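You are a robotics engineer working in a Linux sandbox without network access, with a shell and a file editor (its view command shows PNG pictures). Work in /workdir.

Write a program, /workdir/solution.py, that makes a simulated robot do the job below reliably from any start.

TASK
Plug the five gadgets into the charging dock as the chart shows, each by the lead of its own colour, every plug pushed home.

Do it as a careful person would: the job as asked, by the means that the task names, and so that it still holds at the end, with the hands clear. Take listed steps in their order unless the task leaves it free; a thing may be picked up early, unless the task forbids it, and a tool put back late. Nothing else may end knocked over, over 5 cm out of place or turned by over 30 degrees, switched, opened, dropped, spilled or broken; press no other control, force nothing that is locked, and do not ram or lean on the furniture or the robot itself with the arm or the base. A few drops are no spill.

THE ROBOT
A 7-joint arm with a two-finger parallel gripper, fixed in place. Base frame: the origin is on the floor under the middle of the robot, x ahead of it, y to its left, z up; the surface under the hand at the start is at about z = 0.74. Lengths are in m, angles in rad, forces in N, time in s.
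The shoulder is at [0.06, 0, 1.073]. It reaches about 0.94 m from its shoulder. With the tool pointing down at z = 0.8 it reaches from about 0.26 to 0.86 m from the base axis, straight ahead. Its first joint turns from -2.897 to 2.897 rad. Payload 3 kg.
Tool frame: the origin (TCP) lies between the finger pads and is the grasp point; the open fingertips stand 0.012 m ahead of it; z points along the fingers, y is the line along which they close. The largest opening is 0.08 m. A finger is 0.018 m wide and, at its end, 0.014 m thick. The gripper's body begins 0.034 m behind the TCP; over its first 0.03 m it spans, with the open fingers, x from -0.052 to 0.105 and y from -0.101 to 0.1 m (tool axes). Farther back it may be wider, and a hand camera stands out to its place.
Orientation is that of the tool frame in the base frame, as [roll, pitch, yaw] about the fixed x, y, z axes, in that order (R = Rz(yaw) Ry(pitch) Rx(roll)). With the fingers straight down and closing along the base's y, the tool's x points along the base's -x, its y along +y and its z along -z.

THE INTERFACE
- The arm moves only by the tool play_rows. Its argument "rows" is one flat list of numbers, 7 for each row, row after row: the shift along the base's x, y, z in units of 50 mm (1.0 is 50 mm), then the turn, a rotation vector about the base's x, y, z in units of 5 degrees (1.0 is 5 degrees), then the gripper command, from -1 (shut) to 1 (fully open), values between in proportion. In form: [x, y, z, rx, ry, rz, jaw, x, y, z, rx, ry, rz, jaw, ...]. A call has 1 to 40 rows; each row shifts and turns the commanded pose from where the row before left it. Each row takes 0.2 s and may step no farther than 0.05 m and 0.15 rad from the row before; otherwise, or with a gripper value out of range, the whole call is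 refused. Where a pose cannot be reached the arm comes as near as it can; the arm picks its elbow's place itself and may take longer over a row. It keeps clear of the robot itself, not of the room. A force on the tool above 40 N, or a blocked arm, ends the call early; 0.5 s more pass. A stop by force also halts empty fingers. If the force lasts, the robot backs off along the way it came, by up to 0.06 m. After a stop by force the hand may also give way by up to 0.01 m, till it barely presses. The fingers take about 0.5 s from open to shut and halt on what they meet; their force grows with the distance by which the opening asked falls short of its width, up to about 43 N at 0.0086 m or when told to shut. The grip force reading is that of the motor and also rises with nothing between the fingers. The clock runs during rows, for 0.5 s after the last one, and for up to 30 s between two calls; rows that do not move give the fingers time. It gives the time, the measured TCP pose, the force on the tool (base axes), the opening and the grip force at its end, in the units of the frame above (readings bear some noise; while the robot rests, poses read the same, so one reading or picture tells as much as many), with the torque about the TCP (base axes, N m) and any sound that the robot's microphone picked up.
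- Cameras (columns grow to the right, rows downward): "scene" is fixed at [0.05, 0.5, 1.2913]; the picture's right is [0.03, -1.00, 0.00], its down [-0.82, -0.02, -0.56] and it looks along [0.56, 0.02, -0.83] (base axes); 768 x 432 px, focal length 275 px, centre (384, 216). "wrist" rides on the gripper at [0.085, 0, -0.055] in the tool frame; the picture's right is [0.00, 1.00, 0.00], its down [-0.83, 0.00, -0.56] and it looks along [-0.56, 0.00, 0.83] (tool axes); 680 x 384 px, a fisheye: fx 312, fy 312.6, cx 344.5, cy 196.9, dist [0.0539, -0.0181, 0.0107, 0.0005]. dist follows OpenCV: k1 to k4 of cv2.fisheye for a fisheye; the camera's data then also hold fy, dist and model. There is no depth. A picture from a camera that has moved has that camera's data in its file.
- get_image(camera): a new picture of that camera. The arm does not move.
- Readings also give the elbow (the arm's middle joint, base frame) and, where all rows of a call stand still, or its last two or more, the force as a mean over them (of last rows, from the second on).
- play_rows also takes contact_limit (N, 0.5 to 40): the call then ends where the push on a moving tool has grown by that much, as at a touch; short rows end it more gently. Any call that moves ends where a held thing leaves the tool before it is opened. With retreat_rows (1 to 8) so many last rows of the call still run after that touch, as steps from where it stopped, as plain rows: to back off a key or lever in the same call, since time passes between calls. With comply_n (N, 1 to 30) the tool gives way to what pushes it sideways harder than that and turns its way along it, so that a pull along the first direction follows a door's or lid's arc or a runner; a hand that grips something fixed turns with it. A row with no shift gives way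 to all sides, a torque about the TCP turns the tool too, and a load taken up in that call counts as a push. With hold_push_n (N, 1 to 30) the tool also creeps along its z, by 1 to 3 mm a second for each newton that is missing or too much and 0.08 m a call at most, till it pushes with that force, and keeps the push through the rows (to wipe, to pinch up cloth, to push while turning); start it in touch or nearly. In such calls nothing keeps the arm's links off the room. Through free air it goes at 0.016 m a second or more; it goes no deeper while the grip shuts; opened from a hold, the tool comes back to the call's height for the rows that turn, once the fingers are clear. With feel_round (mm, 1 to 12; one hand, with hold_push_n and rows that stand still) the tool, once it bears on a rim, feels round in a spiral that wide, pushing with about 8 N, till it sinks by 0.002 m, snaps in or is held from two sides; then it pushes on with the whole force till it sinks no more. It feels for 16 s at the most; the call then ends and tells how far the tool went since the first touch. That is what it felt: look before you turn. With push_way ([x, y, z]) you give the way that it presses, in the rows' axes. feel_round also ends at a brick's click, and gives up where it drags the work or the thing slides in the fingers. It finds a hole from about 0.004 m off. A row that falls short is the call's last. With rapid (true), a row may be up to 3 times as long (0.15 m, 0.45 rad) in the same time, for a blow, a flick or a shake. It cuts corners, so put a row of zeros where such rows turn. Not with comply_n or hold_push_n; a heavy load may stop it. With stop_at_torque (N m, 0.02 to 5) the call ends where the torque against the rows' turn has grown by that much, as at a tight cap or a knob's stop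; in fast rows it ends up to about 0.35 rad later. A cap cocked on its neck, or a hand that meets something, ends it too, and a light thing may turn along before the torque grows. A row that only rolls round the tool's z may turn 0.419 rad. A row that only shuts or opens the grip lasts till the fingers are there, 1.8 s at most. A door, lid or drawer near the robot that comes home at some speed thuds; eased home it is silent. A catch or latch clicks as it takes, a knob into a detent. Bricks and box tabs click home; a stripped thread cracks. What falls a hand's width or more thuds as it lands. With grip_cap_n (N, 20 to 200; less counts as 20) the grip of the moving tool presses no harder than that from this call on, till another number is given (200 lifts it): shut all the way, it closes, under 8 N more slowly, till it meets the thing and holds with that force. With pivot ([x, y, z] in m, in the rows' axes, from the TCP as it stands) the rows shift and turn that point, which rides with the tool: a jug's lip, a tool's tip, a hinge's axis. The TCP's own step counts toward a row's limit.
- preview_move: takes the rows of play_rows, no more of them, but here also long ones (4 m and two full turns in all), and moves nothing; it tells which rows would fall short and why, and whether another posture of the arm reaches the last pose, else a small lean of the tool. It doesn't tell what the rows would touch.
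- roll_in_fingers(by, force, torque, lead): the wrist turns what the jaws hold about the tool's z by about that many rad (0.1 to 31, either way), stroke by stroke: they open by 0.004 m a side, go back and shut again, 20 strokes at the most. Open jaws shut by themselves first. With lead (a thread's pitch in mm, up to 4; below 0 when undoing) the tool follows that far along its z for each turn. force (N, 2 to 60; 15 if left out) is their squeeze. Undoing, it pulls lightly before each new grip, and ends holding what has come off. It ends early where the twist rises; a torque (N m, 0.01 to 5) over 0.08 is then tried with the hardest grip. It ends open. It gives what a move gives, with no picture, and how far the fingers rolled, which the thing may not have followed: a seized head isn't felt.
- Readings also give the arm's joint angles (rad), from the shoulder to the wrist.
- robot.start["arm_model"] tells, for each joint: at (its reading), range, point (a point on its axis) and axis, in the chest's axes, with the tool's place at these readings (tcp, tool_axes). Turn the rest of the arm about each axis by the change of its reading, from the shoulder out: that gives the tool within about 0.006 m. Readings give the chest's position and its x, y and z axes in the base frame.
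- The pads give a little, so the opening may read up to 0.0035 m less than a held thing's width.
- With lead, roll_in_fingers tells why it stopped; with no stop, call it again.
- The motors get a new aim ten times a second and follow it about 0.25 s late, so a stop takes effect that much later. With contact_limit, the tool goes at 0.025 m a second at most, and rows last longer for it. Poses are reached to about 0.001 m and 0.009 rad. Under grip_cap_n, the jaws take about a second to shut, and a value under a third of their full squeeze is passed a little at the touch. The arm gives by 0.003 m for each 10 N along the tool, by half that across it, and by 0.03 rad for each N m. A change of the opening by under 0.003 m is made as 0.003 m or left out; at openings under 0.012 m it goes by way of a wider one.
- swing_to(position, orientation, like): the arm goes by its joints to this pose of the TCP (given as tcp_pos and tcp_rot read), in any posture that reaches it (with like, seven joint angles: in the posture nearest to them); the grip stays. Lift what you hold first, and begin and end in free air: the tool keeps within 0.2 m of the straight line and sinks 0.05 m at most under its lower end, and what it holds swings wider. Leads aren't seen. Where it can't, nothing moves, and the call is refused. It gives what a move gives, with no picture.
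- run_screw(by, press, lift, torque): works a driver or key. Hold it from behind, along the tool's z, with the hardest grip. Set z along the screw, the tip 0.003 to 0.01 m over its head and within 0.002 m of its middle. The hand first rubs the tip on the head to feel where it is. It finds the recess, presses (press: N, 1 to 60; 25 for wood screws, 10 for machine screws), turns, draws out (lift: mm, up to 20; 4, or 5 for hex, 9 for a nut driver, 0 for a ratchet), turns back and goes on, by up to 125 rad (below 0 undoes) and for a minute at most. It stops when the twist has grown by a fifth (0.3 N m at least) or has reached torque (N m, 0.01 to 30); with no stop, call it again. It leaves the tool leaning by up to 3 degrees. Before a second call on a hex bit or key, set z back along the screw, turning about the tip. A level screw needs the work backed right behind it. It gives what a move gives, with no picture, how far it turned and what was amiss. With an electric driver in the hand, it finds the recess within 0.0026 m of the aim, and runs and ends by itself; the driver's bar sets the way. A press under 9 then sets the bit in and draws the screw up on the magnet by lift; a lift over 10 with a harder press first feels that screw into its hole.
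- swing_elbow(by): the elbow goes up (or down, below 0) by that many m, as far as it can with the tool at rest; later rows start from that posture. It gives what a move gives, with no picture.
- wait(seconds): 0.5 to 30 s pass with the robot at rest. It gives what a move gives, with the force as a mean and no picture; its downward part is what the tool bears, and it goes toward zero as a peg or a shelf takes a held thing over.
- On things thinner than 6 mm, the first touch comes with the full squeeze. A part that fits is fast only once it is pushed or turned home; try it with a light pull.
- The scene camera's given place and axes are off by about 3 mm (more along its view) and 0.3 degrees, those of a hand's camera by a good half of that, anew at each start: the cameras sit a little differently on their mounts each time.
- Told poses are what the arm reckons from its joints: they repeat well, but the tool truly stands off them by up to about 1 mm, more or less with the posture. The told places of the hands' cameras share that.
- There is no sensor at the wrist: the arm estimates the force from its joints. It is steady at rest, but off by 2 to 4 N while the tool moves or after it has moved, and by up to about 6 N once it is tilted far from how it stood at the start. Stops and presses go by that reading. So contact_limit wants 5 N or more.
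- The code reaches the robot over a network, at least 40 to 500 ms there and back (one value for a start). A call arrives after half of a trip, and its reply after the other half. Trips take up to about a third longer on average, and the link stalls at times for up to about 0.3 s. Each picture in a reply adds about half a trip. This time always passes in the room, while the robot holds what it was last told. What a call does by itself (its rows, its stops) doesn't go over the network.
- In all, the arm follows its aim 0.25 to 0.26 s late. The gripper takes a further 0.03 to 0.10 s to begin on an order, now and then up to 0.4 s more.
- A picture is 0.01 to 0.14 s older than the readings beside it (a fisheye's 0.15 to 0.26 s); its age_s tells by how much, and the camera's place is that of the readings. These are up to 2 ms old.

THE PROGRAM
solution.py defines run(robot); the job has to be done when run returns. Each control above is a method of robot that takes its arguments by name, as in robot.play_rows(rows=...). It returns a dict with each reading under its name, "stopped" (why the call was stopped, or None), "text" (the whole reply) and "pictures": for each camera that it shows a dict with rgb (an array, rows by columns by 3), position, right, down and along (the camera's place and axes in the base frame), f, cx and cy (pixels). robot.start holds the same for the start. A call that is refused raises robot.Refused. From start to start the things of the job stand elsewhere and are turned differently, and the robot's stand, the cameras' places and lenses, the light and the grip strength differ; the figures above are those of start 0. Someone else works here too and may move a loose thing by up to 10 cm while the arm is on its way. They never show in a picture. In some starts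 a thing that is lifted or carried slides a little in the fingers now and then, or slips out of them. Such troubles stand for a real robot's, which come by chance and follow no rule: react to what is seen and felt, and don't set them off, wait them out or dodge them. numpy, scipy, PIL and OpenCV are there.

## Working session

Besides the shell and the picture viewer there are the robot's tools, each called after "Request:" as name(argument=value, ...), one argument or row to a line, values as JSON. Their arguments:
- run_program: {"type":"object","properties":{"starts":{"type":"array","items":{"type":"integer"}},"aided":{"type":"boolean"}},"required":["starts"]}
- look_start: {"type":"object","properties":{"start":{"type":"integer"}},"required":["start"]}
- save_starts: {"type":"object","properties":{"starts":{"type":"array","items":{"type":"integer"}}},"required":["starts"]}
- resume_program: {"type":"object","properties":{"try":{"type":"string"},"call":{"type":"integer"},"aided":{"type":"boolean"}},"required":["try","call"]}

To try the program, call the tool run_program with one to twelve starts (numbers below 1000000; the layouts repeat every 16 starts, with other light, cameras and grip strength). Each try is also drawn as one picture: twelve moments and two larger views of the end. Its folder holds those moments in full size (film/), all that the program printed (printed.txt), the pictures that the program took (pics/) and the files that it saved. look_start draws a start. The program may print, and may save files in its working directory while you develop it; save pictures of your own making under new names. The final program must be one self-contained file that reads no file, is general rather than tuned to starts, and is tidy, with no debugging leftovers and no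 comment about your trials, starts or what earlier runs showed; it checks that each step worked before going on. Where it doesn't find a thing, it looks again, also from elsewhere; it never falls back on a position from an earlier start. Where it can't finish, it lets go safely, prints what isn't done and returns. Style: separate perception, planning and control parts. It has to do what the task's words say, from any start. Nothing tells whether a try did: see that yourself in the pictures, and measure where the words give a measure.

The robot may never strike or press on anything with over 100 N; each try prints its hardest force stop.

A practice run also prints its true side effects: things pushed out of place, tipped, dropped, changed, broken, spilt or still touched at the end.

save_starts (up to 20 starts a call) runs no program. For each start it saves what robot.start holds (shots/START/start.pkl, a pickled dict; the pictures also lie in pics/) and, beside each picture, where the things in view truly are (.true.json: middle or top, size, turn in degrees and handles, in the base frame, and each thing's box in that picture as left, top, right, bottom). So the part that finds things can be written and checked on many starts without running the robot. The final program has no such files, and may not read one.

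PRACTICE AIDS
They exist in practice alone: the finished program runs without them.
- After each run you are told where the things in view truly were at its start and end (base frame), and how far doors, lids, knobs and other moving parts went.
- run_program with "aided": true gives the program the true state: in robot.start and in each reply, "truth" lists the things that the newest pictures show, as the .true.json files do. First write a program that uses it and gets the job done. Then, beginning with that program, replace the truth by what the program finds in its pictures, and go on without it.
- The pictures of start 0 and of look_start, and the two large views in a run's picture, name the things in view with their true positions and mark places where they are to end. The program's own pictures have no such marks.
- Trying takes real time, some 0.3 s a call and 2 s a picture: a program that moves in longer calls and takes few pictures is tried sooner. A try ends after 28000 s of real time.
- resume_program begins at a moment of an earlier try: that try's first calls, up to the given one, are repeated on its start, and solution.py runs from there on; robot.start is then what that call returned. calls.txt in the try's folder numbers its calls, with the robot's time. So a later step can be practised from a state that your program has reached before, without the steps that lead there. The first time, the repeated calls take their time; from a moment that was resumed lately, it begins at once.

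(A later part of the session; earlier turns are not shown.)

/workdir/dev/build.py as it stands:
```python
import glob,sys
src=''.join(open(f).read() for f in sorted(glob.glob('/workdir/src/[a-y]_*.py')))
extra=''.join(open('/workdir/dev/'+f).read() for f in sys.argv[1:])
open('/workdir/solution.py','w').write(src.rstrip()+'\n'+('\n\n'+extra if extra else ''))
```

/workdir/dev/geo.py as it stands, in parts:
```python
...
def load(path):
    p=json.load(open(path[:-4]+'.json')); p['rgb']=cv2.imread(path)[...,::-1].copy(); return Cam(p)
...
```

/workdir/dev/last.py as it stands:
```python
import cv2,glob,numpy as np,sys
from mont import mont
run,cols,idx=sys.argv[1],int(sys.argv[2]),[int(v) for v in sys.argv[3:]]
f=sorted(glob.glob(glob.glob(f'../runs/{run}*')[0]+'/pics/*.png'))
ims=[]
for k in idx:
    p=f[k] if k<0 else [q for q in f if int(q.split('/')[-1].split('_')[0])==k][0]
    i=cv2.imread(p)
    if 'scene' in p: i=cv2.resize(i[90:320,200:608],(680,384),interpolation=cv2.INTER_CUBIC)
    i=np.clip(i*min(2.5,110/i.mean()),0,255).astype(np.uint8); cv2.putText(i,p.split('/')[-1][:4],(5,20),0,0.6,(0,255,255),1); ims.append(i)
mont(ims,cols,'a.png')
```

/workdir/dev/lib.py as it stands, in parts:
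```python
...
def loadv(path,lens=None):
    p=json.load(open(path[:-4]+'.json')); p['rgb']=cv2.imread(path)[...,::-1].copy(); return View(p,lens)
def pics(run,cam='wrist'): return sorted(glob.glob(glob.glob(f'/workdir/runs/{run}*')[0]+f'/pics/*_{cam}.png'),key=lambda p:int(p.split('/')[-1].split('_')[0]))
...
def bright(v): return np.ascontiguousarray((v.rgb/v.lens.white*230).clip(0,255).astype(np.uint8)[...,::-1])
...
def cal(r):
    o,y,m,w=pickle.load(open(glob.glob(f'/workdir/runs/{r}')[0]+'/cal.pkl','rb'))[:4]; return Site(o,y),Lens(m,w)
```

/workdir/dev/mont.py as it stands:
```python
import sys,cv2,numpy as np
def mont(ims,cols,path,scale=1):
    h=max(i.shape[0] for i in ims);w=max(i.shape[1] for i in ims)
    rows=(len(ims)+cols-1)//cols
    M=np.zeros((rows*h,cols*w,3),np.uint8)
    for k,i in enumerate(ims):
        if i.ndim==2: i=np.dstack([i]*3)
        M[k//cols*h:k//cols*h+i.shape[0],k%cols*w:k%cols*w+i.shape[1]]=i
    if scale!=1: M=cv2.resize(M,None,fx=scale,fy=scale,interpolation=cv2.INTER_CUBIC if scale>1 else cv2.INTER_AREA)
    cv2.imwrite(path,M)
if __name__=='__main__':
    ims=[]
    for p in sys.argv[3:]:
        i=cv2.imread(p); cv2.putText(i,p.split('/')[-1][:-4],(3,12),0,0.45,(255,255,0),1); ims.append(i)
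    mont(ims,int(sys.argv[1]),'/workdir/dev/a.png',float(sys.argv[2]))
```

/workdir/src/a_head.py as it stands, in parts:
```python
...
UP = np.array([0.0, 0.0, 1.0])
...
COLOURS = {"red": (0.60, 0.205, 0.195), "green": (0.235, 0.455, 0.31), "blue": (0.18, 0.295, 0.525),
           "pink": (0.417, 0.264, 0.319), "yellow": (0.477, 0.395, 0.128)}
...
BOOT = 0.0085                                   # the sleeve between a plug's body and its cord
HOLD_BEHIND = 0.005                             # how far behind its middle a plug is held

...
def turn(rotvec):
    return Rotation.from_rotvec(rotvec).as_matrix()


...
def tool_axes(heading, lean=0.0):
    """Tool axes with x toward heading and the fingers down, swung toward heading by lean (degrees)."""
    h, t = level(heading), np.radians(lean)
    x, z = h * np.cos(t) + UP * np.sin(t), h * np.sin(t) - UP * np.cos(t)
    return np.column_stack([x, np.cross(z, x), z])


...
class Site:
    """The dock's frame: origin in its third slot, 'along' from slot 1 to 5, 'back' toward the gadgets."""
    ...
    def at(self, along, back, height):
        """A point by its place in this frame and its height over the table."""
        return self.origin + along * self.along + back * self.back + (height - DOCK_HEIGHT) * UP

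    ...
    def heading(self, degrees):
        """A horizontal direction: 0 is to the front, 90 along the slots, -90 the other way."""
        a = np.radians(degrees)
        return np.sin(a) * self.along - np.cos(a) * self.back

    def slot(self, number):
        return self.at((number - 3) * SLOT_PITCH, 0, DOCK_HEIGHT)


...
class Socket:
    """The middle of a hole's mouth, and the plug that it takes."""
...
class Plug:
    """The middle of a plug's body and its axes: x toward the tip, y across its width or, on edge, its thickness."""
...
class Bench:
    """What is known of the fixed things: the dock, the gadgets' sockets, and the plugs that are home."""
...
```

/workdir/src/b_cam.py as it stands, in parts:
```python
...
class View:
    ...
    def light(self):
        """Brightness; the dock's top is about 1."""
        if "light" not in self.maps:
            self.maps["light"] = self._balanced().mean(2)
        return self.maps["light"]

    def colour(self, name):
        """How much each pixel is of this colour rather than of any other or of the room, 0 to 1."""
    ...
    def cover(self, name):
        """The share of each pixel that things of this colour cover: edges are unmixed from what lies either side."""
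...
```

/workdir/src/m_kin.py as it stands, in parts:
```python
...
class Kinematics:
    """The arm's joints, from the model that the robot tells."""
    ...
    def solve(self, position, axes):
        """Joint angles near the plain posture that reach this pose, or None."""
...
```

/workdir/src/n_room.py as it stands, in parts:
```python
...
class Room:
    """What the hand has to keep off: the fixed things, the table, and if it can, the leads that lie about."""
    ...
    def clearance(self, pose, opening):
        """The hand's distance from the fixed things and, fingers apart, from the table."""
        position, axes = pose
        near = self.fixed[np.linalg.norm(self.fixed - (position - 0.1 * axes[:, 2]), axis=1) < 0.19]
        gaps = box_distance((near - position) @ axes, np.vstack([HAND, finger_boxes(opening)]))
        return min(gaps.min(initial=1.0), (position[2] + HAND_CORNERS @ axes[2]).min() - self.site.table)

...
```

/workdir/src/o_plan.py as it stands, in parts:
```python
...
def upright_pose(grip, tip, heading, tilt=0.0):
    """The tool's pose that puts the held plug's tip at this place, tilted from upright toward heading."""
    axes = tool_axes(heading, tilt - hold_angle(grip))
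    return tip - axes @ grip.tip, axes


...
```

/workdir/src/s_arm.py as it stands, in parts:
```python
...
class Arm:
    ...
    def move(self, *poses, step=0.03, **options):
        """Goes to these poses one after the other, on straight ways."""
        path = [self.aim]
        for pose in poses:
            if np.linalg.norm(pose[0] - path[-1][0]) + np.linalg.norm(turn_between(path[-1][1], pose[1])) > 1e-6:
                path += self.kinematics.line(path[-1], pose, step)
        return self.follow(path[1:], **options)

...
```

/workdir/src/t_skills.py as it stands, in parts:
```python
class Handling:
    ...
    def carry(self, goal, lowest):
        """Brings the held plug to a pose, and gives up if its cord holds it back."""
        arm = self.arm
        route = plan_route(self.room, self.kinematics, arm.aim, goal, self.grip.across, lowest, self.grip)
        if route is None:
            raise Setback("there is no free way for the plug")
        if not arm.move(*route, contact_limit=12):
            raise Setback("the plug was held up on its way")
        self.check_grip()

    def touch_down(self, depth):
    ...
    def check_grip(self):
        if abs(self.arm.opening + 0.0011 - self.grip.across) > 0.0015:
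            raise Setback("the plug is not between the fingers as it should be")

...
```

```bash
cd /workdir/dev; ls ../runs/024_start0/pics | grep png | tr '\n' ' '; python3 last.py 024_start0 2 -6 -5 -4 -3
```

```text
000_scene.png 000_wrist.png 005_wrist.png 009_wrist.png 012_wrist.png 017_wrist.png 022_wrist.png 026_wrist.png 030_wrist.png 034_wrist.png 039_wrist.png 044_wrist.png 055_wrist.png 057_wrist.png 058_scene.png 
```

View /workdir/dev/a.png

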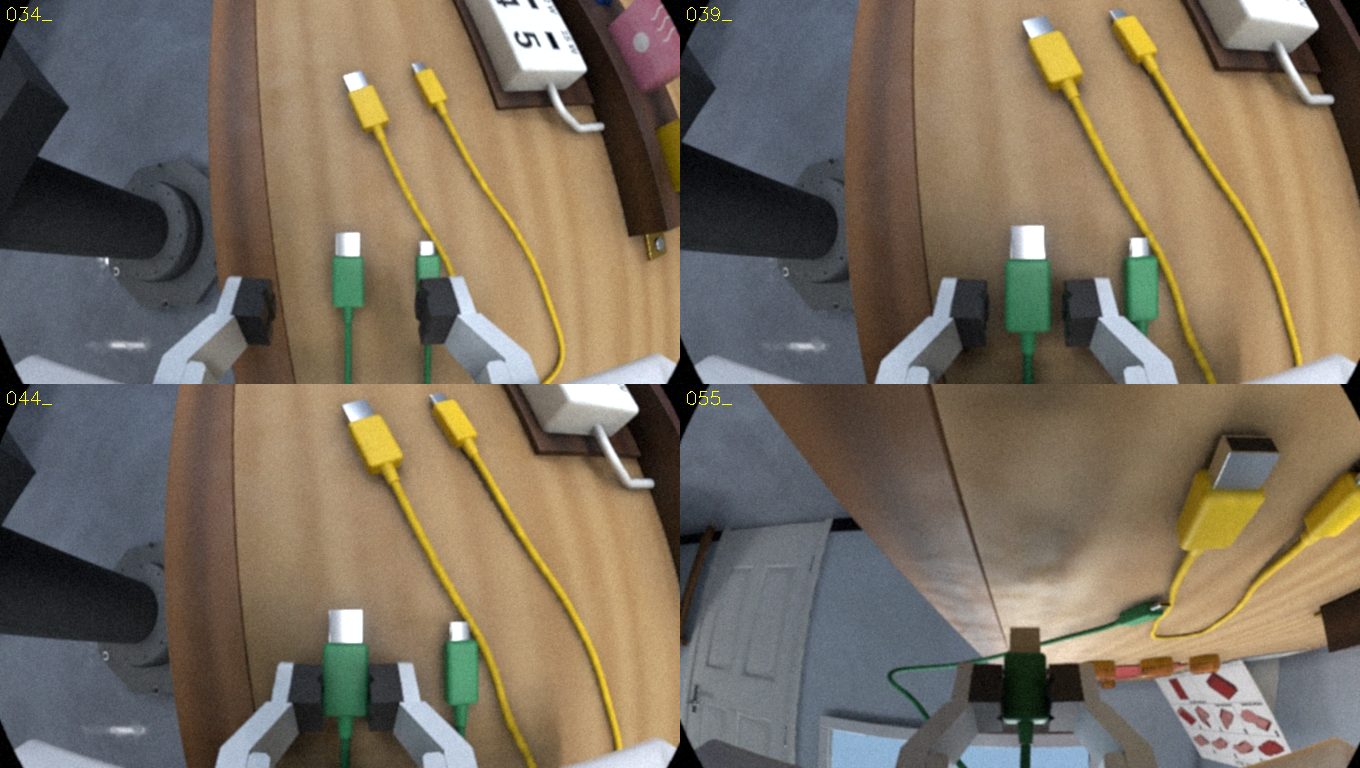

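```bash
cd /workdir; python3 - <<'E'
s=open('src/t_skills.py').read()
s=s.replace("""        self.check_grip()
        axes = turn([0""","""        arm.move((arm.aim[0] + 0.015 * UP, tool_axes(arm.axes[:, 0], 0)))
        self.check_grip()
        axes = turn([0""")
open('src/t_skills.py','w').write(s)
E
cd dev; python3 build.py d1.py
```

```text
(no output)
```

Request:
run_program(
  starts=[0],
  aided=true,
)

```text
start 0: the program ran to its end; ended at 92 s after 51 calls; force stops 0; side effects: dock lead green a is still touched; picture: runs/025_start0/film.png
truly, at the start (base frame, m): red lead middle [0.278, 0.75, 0.742]; wide red plug middle [0.317, 0.641, 0.744], turned 37.0 degrees; small red plug middle [0.354, 0.662, 0.745], turned -69.0 degrees; green lead middle [0.581, 0.187, 0.742]; wide green plug middle [0.497, 0.266, 0.744], turned -110.0 degrees; small green plug middle [0.532, 0.29, 0.744], turned 124.0 degrees; blue lead middle [0.259, 0.536, 0.743]; wide blue plug middle [0.318, 0.437, 0.744], turned 20.0 degrees; small blue plug middle [0.348, 0.467, 0.744], turned -56.0 degrees; pink lead middle [0.187, 0.64, 0.742]; wide pink plug middle [0.267, 0.556, 0.744], turned -26.0 degrees; small pink plug middle [0.291, 0.591, 0.744], turned -36.0 degrees; yellow lead middle [0.561, 0.315, 0.742]; wide yellow plug middle [0.45, 0.351, 0.744], turned 142.0 degrees; small yellow plug middle [0.474, 0.385, 0.744], turned 143.0 degrees; music player middle [0.529, 0.557, 0.798], turned -45.0 degrees
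truly, at the end (base frame, m): red lead middle [0.278, 0.75, 0.742]; wide red plug middle [0.317, 0.641, 0.744], turned 37.0 degrees; small red plug middle [0.354, 0.662, 0.745], turned -69.0 degrees; green lead middle [0.44, 0.447, 0.782]; wide green plug middle [0.423, 0.548, 0.825], turned 44.0 degrees; small green plug middle [0.491, 0.307, 0.745], turned -179.0 degrees; blue lead middle [0.259, 0.536, 0.743]; wide blue plug middle [0.318, 0.437, 0.744], turned 20.0 degrees; small blue plug middle [0.348, 0.467, 0.744], turned -56.0 degrees; pink lead middle [0.187, 0.64, 0.742]; wide pink plug middle [0.267, 0.556, 0.744], turned -26.0 degrees; small pink plug middle [0.291, 0.591, 0.744], turned -36.0 degrees; yellow lead middle [0.563, 0.319, 0.742]; wide yellow plug middle [0.449, 0.352, 0.744], turned 57.0 degrees; small yellow plug middle [0.474, 0.385, 0.744], turned 143.0 degrees; pocket speaker middle [0.474, 0.612, 0.79], turned -45.0 degrees
SETBACK the plug does not sit in the fingers as it should
seated 0
```

```bash
cd /workdir; cat $(ls -d runs/* | tail -1)/log.txt
```

```text
[24 t42] next green W [ 184.8 -150.1    4.2] hd-99 p-0 m0.06
[27 t52] over W [ 184.2 -150.1    3.1] hd-99 p-1 m0.04 False
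[31 t56] caged W [ 183.9 -150.     4.1] hd-99 p-1 m0.06
[33 t59] shut W a=44.5 yaw=-0.0 hold[-6.8  0.   9.3] tip[14.1  0.  30.5] m0.00 14.9mm 43.30
[35 t60]    truth hold~ [-1.3 -0.6 13.5] tilt 90 lean 45.49 foot [0.74, 0.749]
[35 t60] grip W a=44.1 yaw=0.0 hold[-6.4 -0.4  9.6] tip[14.3 -0.4 30.9] m0.05
[37 t67] touch -0.5mm
[39 t70] press 13.70 15.3mm 14.00
[40 t72] stroked 4.90
[44 t76]    truth hold~ [-7.  -0.1 14.1] tilt 22 lean -0.11 foot [0.767, 0.812]
[44 t76] grip W a=8.6 yaw=0.1 hold[-9.  -0.4 10.3] tip[-4.5 -0.3 39.7] m0.17
[48 t90]    truth hold~ [-6.4  0.  15. ] tilt 14 lean -8.71 foot [0.801, 0.848]
[48 t90] grip W a=17.2 yaw=0.4 hold[-7.2  0.1  6.4] tip[ 1.6  0.3 34.8] m0.43
[48 t90] SETBACK the plug does not sit in the fingers as it should
[50 t92]    truth hold~ [-6.5  0.  14.1] tilt 14 lean -8.71 foot [0.801, 0.848]
[51 t92]    truth hold~ [-6.5  0.  14.1] tilt 14 lean -8.71 foot [0.801, 0.848]
```

```bash
cd /workdir/dev; cat > t7.py <<'E'
from lib import *
r=sys.argv[1]; c=sys.argv[2]; site,lens=cal(r); P=pics(r); ims=[]
for k in sys.argv[3:]:
    v=loadv(P[int(k)],lens); g=lambda a:np.repeat((a*255).astype(np.uint8)[...,None],3,2)
    ims+=[cv2.resize(i[160:384,230:460],None,fx=2,fy=2) for i in (bright(v),g(v.colour(c)),g(v.cover(c)))]
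    print(v.rgb[275:300,338:352].mean((0,1)),v.rgb[275:300,338:352].std((0,1)),v.light[275:300,338:352].mean())
mont(ims,3,'a.png')
E
python3 t7.py 025_start0 green -3 -2
```

```text
[15.9771 39.8714 27.0914] [2.9722 3.9313 3.3033] 0.13416569
[16.1771 37.1714 23.7743] [2.989  4.5512 3.6407] 0.1250913
```

View /workdir/dev/a.png

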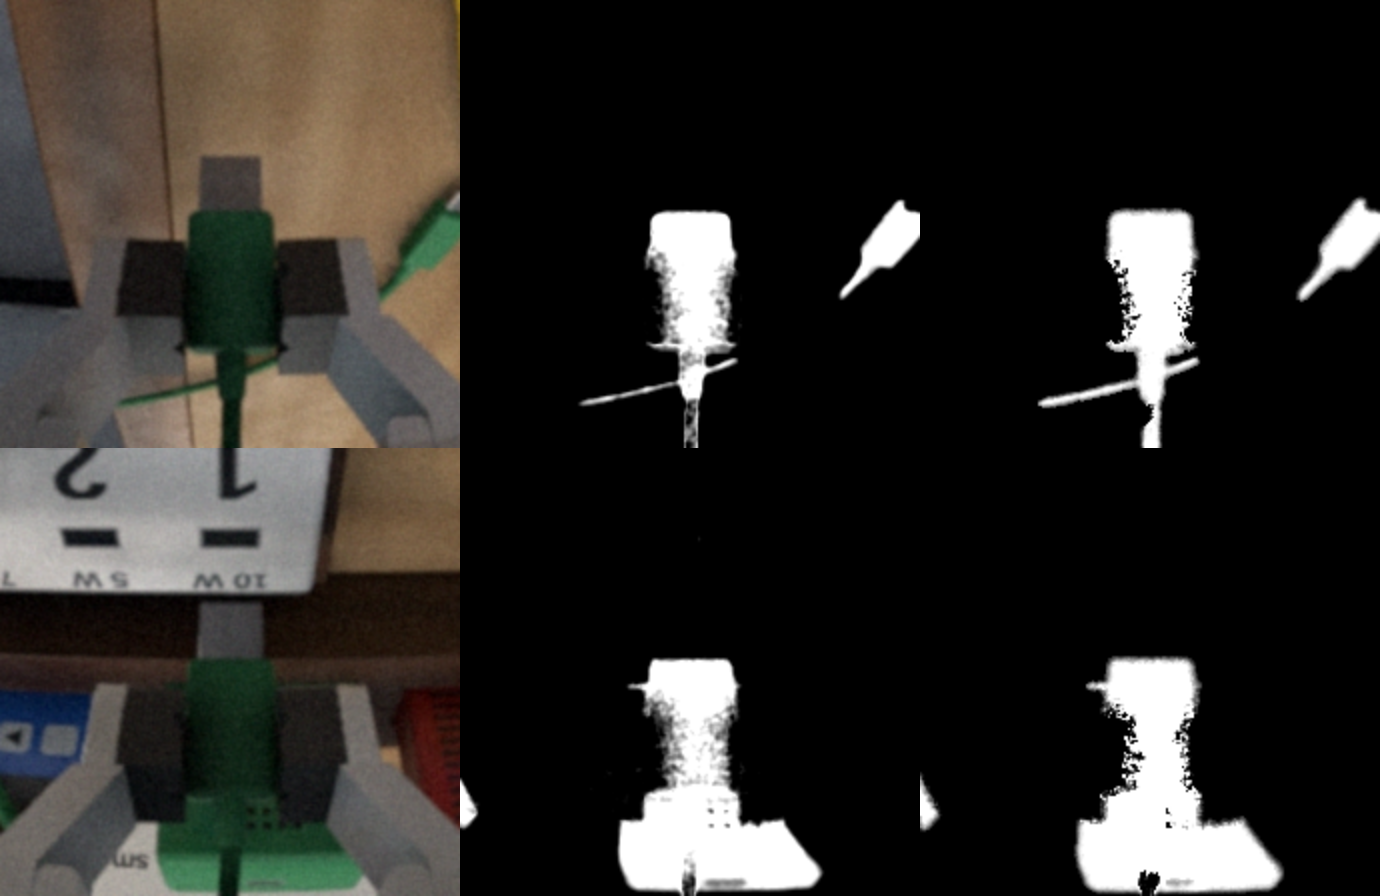

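```bash
cd /workdir; sed -i 's/^HOLD_BEHIND = 0.005 /HOLD_BEHIND = 0.009 /' src/a_head.py; cd dev; cat >> lib.py <<'E'
DOCKS={0:(0.473,0.501,-45),1:(0.367,0.535,-45),2:(0.402,0.57,-45),3:(0.474,0.571,-45),7:(0.508,0.465,-45),9:(0.508,0.536,-45),10:(0.367,0.466,-45),13:(0.472,0.361,-45),15:(0.638,-0.08,-90)}
def fake(k):
    x,y,a=DOCKS[k]; site=Site(np.array([x,y,0.7736]),np.radians(a))
    b=Bench(site,{c:Socket(site.at(d,0.079,h),SMALL_ROUND if c=='red' else SMALL_FLAT) for c,d,h in zip(COLOURS,[-.156,-.078,0,.078,.156],[.1126,.0926,.1078,.1057,.1197])})
    return b,Kinematics(pickle.load(open(f'/workdir/shots/{k}/start.pkl','rb')))
def fakegrip(shape,a,edge=False):
    ax=np.array([np.sin(np.radians(a)),0,np.cos(np.radians(a))]); y=np.array([0,-1.,0])
    return Plug(shape,np.array([-0.0068,0,0.0096])+HOLD_BEHIND*ax,np.column_stack([ax,y,np.cross(ax,y)]),edge)
E
cat > t8.py <<'E'
from lib import *
for k in DOCKS:
    b,kin=fake(k); out=[]
    for nm,sock,shape in [('s1',Socket(b.site.slot(1),WIDE),WIDE),('s3',Socket(b.site.slot(3),WIDE),WIDE),('s5',Socket(b.site.slot(5),WIDE),WIDE)]+[(c,s,s.shape) for c,s in b.sockets.items() if c in('red','blue','yellow')]:
        r=[]
        for a in (44,34,24):
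            q=kin.solve(*upright_pose(fakegrip(shape,a),sock.place-shape.tip*UP,b.site.heading(0)))
            r.append('   --    ' if q is None else '%4.1f/%4.1f'%(q[2],q[5]))
        out.append(nm[:2]+' '+' '.join(r))
    print(k,' | '.join(out))
print(kin.limits.T)
b,kin=fake(0)
for c,s in b.sockets.items():
    b.seated=[t for t in b.sockets.values() if t is not s]+[Socket(b.site.slot(k),WIDE) for k in range(1,6)]
    room=Room(b)
    print(c,'W',[round(1000*room.clearance(upright_pose(fakegrip(s.shape,a),s.place-s.shape.tip*UP,b.site.heading(0)),0.017)) for a in (44,34,24)],
      'T',[[round(1000*room.clearance(upright_pose(fakegrip(s.shape,a,True),s.place-s.shape.tip*UP,b.site.heading(h)),0.013)) for a in (44,28,20,12,4)] for h in(-90,90)])
E
python3 t8.py
```

```text
0 s1 -0.5/-0.5 -0.3/-0.3 -0.2/ 0.0 | s3    --     -0.2/-0.3 -0.1/-0.0 | s5    --      0.0/-0.3  0.0/-0.0 | re -0.5/-0.2 -0.3/ 0.1 -0.1/ 0.4 | bl -0.2/-0.3 -0.1/-0.0 -0.0/ 0.2 | ye  0.3/-0.3  0.2/ 0.0  0.1/ 0.3
1 s1 -0.8/-0.4 -0.6/-0.2 -0.3/ 0.0 | s3    --     -0.5/-0.3 -0.3/-0.1 | s5    --     -0.3/-0.4 -0.2/-0.1 | re -0.7/-0.1 -0.4/ 0.2 -0.2/ 0.4 | bl -0.6/-0.3 -0.3/-0.1 -0.1/ 0.2 | ye -0.0/-0.4 -0.0/-0.1 -0.0/ 0.2
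2 s1 -0.7/-0.4 -0.5/-0.1 -0.2/ 0.1 | s3 -0.6/-0.5 -0.4/-0.2 -0.2/ 0.0 | s5    --     -0.3/-0.3 -0.1/-0.0 | re -0.6/ 0.0 -0.3/ 0.2 -0.1/ 0.5 | bl -0.5/-0.2 -0.2/ 0.0 -0.1/ 0.3 | ye -0.0/-0.3 -0.0/-0.0 -0.0/ 0.3
3 s1 -0.5/-0.4 -0.3/-0.1 -0.1/ 0.1 | s3 -0.4/-0.4 -0.2/-0.2 -0.1/ 0.1 | s5 -0.1/-0.5 -0.1/-0.2 -0.0/ 0.1 | re -0.4/ 0.0 -0.2/ 0.3 -0.1/ 0.5 | bl -0.3/-0.2 -0.1/ 0.1 -0.1/ 0.4 | ye  0.1/-0.2  0.1/ 0.1  0.0/ 0.4
7 s1    --     -0.2/-0.3 -0.1/-0.0 | s3    --     -0.0/-0.3 -0.0/-0.0 | s5    --      0.2/-0.3  0.1/-0.0 | re -0.5/-0.2 -0.2/ 0.0 -0.1/ 0.3 | bl -0.0/-0.3 -0.0/-0.0 -0.0/ 0.2 | ye  0.4/-0.2  0.2/ 0.0  0.1/ 0.3
9 s1 -0.4/-0.4 -0.3/-0.2 -0.1/ 0.1 | s3 -0.2/-0.5 -0.1/-0.2 -0.1/ 0.1 | s5  0.0/-0.5  0.0/-0.2  0.0/ 0.1 | re -0.4/-0.1 -0.2/ 0.2 -0.1/ 0.5 | bl -0.2/-0.2 -0.1/ 0.1 -0.0/ 0.4 | ye  0.2/-0.2  0.1/ 0.1  0.0/ 0.4
10 s1    --     -0.6/-0.4 -0.4/-0.1 | s3    --     -0.5/-0.5 -0.3/-0.2 | s5    --     -0.2/-0.5 -0.1/-0.2 | re -0.9/-0.2 -0.5/ 0.0 -0.2/ 0.2 | bl -0.6/-0.5 -0.4/-0.2 -0.1/ 0.1 | ye  0.3/-0.5  0.2/-0.2  0.1/ 0.1
13 s1    --     -0.2/-0.5 -0.1/-0.2 | s3    --      0.2/-0.5  0.1/-0.2 | s5    --      0.5/-0.5  0.3/-0.2 | re -0.6/-0.4 -0.4/-0.2 -0.2/ 0.1 | bl  0.2/-0.5  0.1/-0.2  0.1/ 0.1 | ye  0.8/-0.3  0.5/-0.1  0.2/ 0.2
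15 s1    --      0.1/-0.5  0.0/-0.2 | s3    --      0.3/-0.4  0.2/-0.1 | s5    --      0.5/-0.4  0.3/-0.1 | re -0.4/-0.4 -0.2/-0.1 -0.1/ 0.1 | bl  0.4/-0.4  0.2/-0.1  0.1/ 0.1 | ye  0.8/-0.2  0.4/ 0.0  0.2/ 0.3
[[-2.8623 -1.7279 -2.8623  0.1047 -2.8623 -0.576  -3.6477]
 [ 2.8623  1.7279  2.8623  3.0369  2.8623  3.1241  2.0769]]
red W [8, 10, 13] T [[8, 12, 13, 15, 17], [-9, 12, 13, 15, 17]]
green W [8, 10, 13] T [[-21, -9, 0, 10, 17], [-20, -5, 4, 14, 17]]
blue W [8, 10, 13] T [[-14, 12, 13, 15, 17], [-19, 7, 13, 15, 17]]
pink W [8, 10, 13] T [[-10, 6, 13, 15, 17], [-17, -4, 5, 15, 17]]
yellow W [8, 10, 13] T [[-4, 12, 13, 15, 17], [8, 12, 13, 15, 17]]
```

```bash
cd /workdir; wc -l src/*.py dev/*.py; cat src/a_head.py src/b_cam.py
```

```text
   223 src/a_head.py
   138 src/b_cam.py
    95 src/c_dock.py
    27 src/d_gadgets.py
    29 src/e_chart.py
   138 src/f_plugs.py
    71 src/m_kin.py
    78 src/n_room.py
   149 src/o_plan.py
    93 src/s_arm.py
   230 src/t_skills.py
    77 src/u_job.py
  1348 dev/_all.py
    40 dev/base.py
     4 dev/build.py
    20 dev/col.py
    44 dev/d1.py
    30 dev/e1.py
    19 dev/e10.py
    13 dev/e11.py
    27 dev/e12.py
    20 dev/e13.py
    33 dev/e14.py
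    31 dev/e2.py
    22 dev/e3.py
    17 dev/e4.py
    27 dev/e5.py
    28 dev/e6.py
    11 dev/e7.py
    21 dev/e8.py
    20 dev/e9.py
    41 dev/geo.py
    47 dev/kin.py
    11 dev/last.py
    36 dev/lib.py
    27 dev/m1.py
    18 dev/m2.py
    44 dev/m3.py
     6 dev/m4.py
    18 dev/m5.py
    35 dev/m6.py
    15 dev/mont.py
    10 dev/t1.py
    17 dev/t2.py
    13 dev/t3.py
     5 dev/t4.py
    12 dev/t5.py
     8 dev/t6.py
     7 dev/t7.py
    17 dev/t8.py
    19 dev/x1.py
  3529 total
"""Plug five gadgets into a charging dock, each by the lead of its own colour, as a chart shows.

A plug lies flat but has to go in upright. So each one is picked up with a leaning hand, stood on its
tip on the table and turned in the fingers till it points almost along them, and then tapped into its
socket and pushed home. The wide plug of a lead goes first, then the small one.

Parts: geometry and models of the things, perception, planning, control, and the job itself.
"""
import functools
import itertools
from dataclasses import dataclass, field, replace

import cv2
import numpy as np
from scipy.optimize import least_squares
from scipy.spatial.transform import Rotation

# ======================================================================================================
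# Geometry and models
# ======================================================================================================

UP = np.array([0.0, 0.0, 1.0])
TABLE_Z = 0.74                                  # as told for the robot; measured later on

# The dock, from the middle of its third slot: along the row of slots, toward the back, up.
SLOT_PITCH = 0.034
DOCK_HEIGHT = 0.0336
DOCK_TOP = (-0.088, 0.088, -0.034, 0.020)
DIGIT_ROW = -0.021

# Room taken by the fixed things, as a low and a high corner in the dock's frame, from the table up.
DOCK_BOX = np.array([[-0.089, -0.035, 0.0], [0.115, 0.021, 0.034]])
DOCK_PLATE = np.array([[-0.097, -0.043, 0.0], [0.115, 0.056, 0.009]])
RACK_BOX = np.array([[-0.205, 0.052, 0.0], [0.205, 0.106, 0.042]])
CHART_FOOT = np.array([[-0.3, 0.12, 0.0], [0.3, 0.5, 0.09]])
CHART_TOP = np.array([[-0.3, 0.21, 0.0], [0.3, 0.5, 0.27]])

# Shares of red, green and blue in a colour, once the dock's top is made grey.
COLOURS = {"red": (0.60, 0.205, 0.195), "green": (0.235, 0.455, 0.31), "blue": (0.18, 0.295, 0.525),
           "pink": (0.417, 0.264, 0.319), "yellow": (0.477, 0.395, 0.128)}
BRIGHTNESS = {"red": 0.39, "green": 0.45, "blue": 0.4, "pink": 0.9, "yellow": 0.8}
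BACKGROUNDS = ((0.43, 0.337, 0.233), (0.333, 0.333, 0.334), (0.475, 0.31, 0.215), (0.30, 0.33, 0.37),
               (0.39, 0.32, 0.29))


def prism(back, front, width, thickness, radius):
    """Points that span a bar along x whose long edges are rounded."""
    angles = np.radians([0, 45, 90])
    corner = np.column_stack([width / 2 - radius * (1 - np.cos(angles)), thickness / 2 - radius * (1 - np.sin(angles))])
    return np.array([[x, sy * y, sz * z] for x in (back, front) for y, z in corner for sy in (-1, 1) for sz in (-1, 1)])


@dataclass(frozen=True)
class Shape:
    """A kind of plug. Its own axes: x toward the tip, y across its width, z through its thickness."""
    length: float
    width: float
    thickness: float
    tip: float
    tip_width: float
    tip_thickness: float
    rounding: float

    @property
    def hole(self):
        return self.tip_width + 0.001, self.tip_thickness + 0.001

    def parts(self):
        end = self.length / 2
        return (prism(-end, end, self.width, self.thickness, self.rounding),
                prism(-end - BOOT, -end, 0.0056, 0.0056, 0.0028),
                prism(end, end + self.tip, self.tip_width, self.tip_thickness, min(self.rounding, self.tip_thickness / 2)))


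WIDE = Shape(0.0255, 0.016, 0.0086, 0.012, 0.012, 0.0045, 0.0012)
SMALL_FLAT = Shape(0.0235, 0.012, 0.008, 0.007, 0.0083, 0.0026, 0.0012)
SMALL_ROUND = Shape(0.0235, 0.010, 0.010, 0.010, 0.004, 0.004, 0.005)
BOOT = 0.0085                                   # the sleeve between a plug's body and its cord
HOLD_BEHIND = 0.009                             # how far behind its middle a plug is held


def unit(v):
    v = np.asarray(v, float)
    return v / np.linalg.norm(v)


def level(v):
    """The horizontal direction of v."""
    return unit([v[0], v[1], 0.0])


def turn(rotvec):
    return Rotation.from_rotvec(rotvec).as_matrix()


def turn_between(r_from, r_to):
    return Rotation.from_matrix(r_to @ r_from.T).as_rotvec()


def tool_axes(heading, lean=0.0):
    """Tool axes with x toward heading and the fingers down, swung toward heading by lean (degrees)."""
    h, t = level(heading), np.radians(lean)
    x, z = h * np.cos(t) + UP * np.sin(t), h * np.sin(t) - UP * np.cos(t)
    return np.column_stack([x, np.cross(z, x), z])


def tool_lean(axes):
    return np.degrees(np.arctan2(axes[2, 0], -axes[2, 2]))


@dataclass
class Site:
    """The dock's frame: origin in its third slot, 'along' from slot 1 to 5, 'back' toward the gadgets."""
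    origin: np.ndarray
    yaw: float

    @property
    def along(self):
        return np.array([np.cos(self.yaw), np.sin(self.yaw), 0.0])

    @property
    def back(self):
        return np.cross(UP, self.along)

    @property
    def table(self):
        return self.origin[2] - DOCK_HEIGHT

    def at(self, along, back, height):
        """A point by its place in this frame and its height over the table."""
        return self.origin + along * self.along + back * self.back + (height - DOCK_HEIGHT) * UP

    def local(self, points):
        return (np.asarray(points) - self.at(0, 0, 0)) @ np.column_stack([self.along, self.back, UP])

    def heading(self, degrees):
        """A horizontal direction: 0 is to the front, 90 along the slots, -90 the other way."""
        a = np.radians(degrees)
        return np.sin(a) * self.along - np.cos(a) * self.back

    def slot(self, number):
        return self.at((number - 3) * SLOT_PITCH, 0, DOCK_HEIGHT)


@dataclass
class Socket:
    """The middle of a hole's mouth, and the plug that it takes."""
    place: np.ndarray
    shape: Shape


@dataclass
class Plug:
    """The middle of a plug's body and its axes: x toward the tip, y across its width or, on edge, its thickness."""
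    shape: Shape
    centre: np.ndarray
    axes: np.ndarray
    on_edge: bool = False
    misfit: float = 0.0

    @property
    def axis(self):
        return self.axes[:, 0]

    @property
    def across(self):
        return self.shape.thickness if self.on_edge else self.shape.width

    @property
    def height(self):
        return self.shape.width if self.on_edge else self.shape.thickness

    @property
    def tip(self):
        return self.centre + (self.shape.length / 2 + self.shape.tip) * self.axis

    @property
    def hold(self):
        """The point of its axis by which it is held."""
        return self.centre - HOLD_BEHIND * self.axis

    def parts(self):
        """The corners of the body, the boot and the metal tip."""
        return [(part[:, [0, 2, 1]] if self.on_edge else part) @ self.axes.T + self.centre for part in self.shape.parts]

    def carried(self, position, axes):
        """From the tool's frame to the room, with the tool at this pose."""
        return replace(self, centre=position + axes @ self.centre, axes=axes @ self.axes)

    def seen_from(self, position, axes):
        """From the room to the frame of the tool at this pose."""
        return replace(self, centre=(self.centre - position) @ axes, axes=axes.T @ self.axes)


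@dataclass
class Bench:
    """What is known of the fixed things: the dock, the gadgets' sockets, and the plugs that are home."""
    site: Site
    sockets: dict = field(default_factory=dict)
    seated: list = field(default_factory=list)

    def _around(self, place, along, back, low, high):
        d, n, h = self.site.local(place)
        return np.array([[d - along, n - back, low], [d + along, n + back, h + high]])

    def gadget_boxes(self):
        """Boxes are a low and a high corner in the dock's frame."""
        return [self._around(s.place, 0.036, 0.017, 0.0, 0.0) for s in self.sockets.values()]

    def seated_boxes(self):
        return [self._around(s.place, s.shape.width / 2, s.shape.thickness / 2, self.site.local(s.place)[2], s.shape.length + BOOT)
                for s in self.seated]

    def boxes(self):
        return [DOCK_BOX, DOCK_PLATE, RACK_BOX, CHART_FOOT, CHART_TOP] + self.gadget_boxes() + self.seated_boxes()

    def coloured_things(self):
        """The corners of the things that bear the leads' colours but are no loose plugs."""
        return [np.array([self.site.at(*corner) for corner in itertools.product(*(box + [[-0.003], [0.003]]).T)])
                for box in self.gadget_boxes() + self.seated_boxes()]


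# ======================================================================================================
# Perception
# ======================================================================================================

@dataclass
class Lens:
    """What is learnt about the wrist camera: its offset and turn on its mount, and what white looks like."""
    mount: np.ndarray = field(default_factory=lambda: np.zeros(6))
    white: np.ndarray = field(default_factory=lambda: np.full(3, 200.0))


def disc(size):
    return cv2.getStructuringElement(cv2.MORPH_ELLIPSE, (size, size))


def local_mean(image, weight):
    """For each pixel, the weighted mean colour of its nearer surroundings."""
    stack = np.dstack([image * weight[..., None], weight]).astype(np.float32)
    blurred = cv2.GaussianBlur(stack, (0, 0), 1.5) + 0.02 * cv2.GaussianBlur(stack, (0, 0), 4)
    return blurred[..., :3] / (blurred[..., 3:] + 1e-9)


class View:
    """A picture with its camera."""

    def __init__(self, picture, lens=None):
        self.rgb = np.ascontiguousarray(picture["rgb"])
        u, _, vt = np.linalg.svd(np.array([picture["right"], picture["down"], picture["along"]], float))
        self.told_place, self.told_axes = np.array(picture["position"], float), u @ vt
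        self.focal = np.array([picture["f"], picture.get("fy", picture["f"])], float)
        self.middle = np.array([picture["cx"], picture["cy"]], float)
        self.dist = np.array(picture["dist"], float) if picture.get("model") == "fisheye" else None
        self.use(lens or Lens())

    def use(self, lens):
        self.lens, self.maps = lens, {}
        self.place = self.told_place + lens.mount[:3] @ self.told_axes
        self.axes = turn(lens.mount[3:]) @ self.told_axes

    def _bend(self, angle):
        a2, k = angle * angle, self.dist
        return 1 + a2 * (k[0] + a2 * (k[1] + a2 * (k[2] + a2 * k[3])))

    def project(self, points):
        q = (np.asarray(points, float) - self.place) @ self.axes.T
        if self.dist is None:
            return q[..., :2] / np.maximum(q[..., 2:], 1e-6) * self.focal + self.middle
        r = np.hypot(q[..., 0], q[..., 1])
        angle = np.arctan2(r, q[..., 2])
        return q[..., :2] * (angle * self._bend(angle) / np.maximum(r, 1e-12))[..., None] * self.focal + self.middle

    def ray(self, pixels):
        m = (np.asarray(pixels, float) - self.middle) / self.focal
        r = np.hypot(m[..., 0], m[..., 1])
        angle = np.arctan(r)
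        if self.dist is not None:
            for _ in range(12):
                angle = r / self._bend(angle)
        q = np.concatenate([m * (np.sin(angle) / np.maximum(r, 1e-12))[..., None], np.cos(angle)[..., None]], -1)
        return q @ self.axes

    def on_plane(self, pixels, point, normal=UP):
        ray = self.ray(pixels)
        return self.place + ray * (((point - self.place) @ normal) / (ray @ normal))[..., None]

    def shows(self, points, margin=4):
        p = self.project(points)
        h, w = self.rgb.shape[:2]
        return (p[..., 0] > margin) & (p[..., 0] < w - 1 - margin) & (p[..., 1] > margin) & (p[..., 1] < h - 1 - margin)

    def sample(self, image, points):
        """The image at a two-dimensional array of points in the room; zero outside the picture."""
        p = self.project(points).astype(np.float32)
        return cv2.remap(image, p[..., 0], p[..., 1], cv2.INTER_LINEAR)

    def _balanced(self):
        if "balanced" not in self.maps:
            smooth = cv2.GaussianBlur(self.rgb.astype(np.float32), (0, 0), 0.7)
            self.maps["balanced"] = smooth / self.lens.white.astype(np.float32)
        return self.maps["balanced"]

    @property
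    def light(self):
        """Brightness; the dock's top is about 1."""
        if "light" not in self.maps:
            self.maps["light"] = self._balanced().mean(2)
        return self.maps["light"]

    def colour(self, name):
        """How much each pixel is of this colour rather than of any other or of the room, 0 to 1."""
        if name not in self.maps:
            shares = self._balanced() + np.float32(0.012)
            shares = shares / shares.sum(2, keepdims=True)
            own, result = np.array(COLOURS[name]), np.ones(self.rgb.shape[:2], np.float32)
            for other in [c for n, c in COLOURS.items() if n != name] + list(BACKGROUNDS):
                step = (own - other) / ((own - other) @ (own - other))
                result = np.minimum(result, shares @ step.astype(np.float32) - np.float32(step @ other))
            lit = np.clip(self.light / BRIGHTNESS[name] / 0.12 - 1, 0, 1)
            self.maps[name] = np.clip((result - 0.5) * 1.7 + 0.5, 0, 1) * lit
        return self.maps[name]

    def cover(self, name):
        """The share of each pixel that things of this colour cover: edges are unmixed from what lies either side."""
        if ("cover", name) not in self.maps:
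            image, rough = self.rgb.astype(np.float32), self.colour(name)
            body = (rough > 0.5).astype(np.uint8)
            core, near = cv2.erode(body, disc(3)), cv2.dilate(body, disc(5))
            inner = local_mean(image, cv2.erode(body, disc(5)) + 0.02 * core + 0.0005 * body)
            outer = local_mean(image, 1.0 - near)
            ii, oo, io, pi, po = ((a * b).sum(2) for a, b in ((inner, inner), (outer, outer), (inner, outer), (image, inner), (image, outer)))
            own, other = np.maximum(pi * oo - po * io, 0), np.maximum(po * ii - pi * io, 0)
            share = own / (own + other + 1e-3)
            self.maps["cover", name] = np.where(cv2.erode(body, disc(5)), 1, share * near).astype(np.float32)
        return self.maps["cover", name]

    def covered_by(self, things):
        """The pixels of these convex things, each given by its corners."""
        mask = np.zeros(self.rgb.shape[:2], np.uint8)
        for corners in things:
            points = np.vstack([corners, (corners[:, None] + corners[None]).reshape(-1, 3) / 2])
            cv2.fillConvexPoly(mask, cv2.convexHull(np.round(self.project(points)).astype(np.int32)), 1)
        return mask > 0


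def sheet(centre, right, up, half_width, half_height, step):
    """A grid of points on a plane, laid out like a picture of it."""
    nx, ny = int(round(half_width / step)), int(round(half_height / step))
    x, y = np.meshgrid(np.arange(-nx, nx + 1) * step, np.arange(ny, -ny - 1, -1) * step)
    return centre + x[..., None] * right + y[..., None] * up


def meeting_point(views, pixels):
    """Where the rays through these pixels meet, and by how much the worst of them misses."""
    across = [np.eye(3) - np.outer(r, r) for r in (v.ray(p) for v, p in zip(views, pixels))]
    point = np.linalg.lstsq(sum(across), sum(a @ v.place for a, v in zip(across, views)), rcond=None)[0]
    return point, max(np.linalg.norm(a @ (point - v.place)) for a, v in zip(across, views))
```

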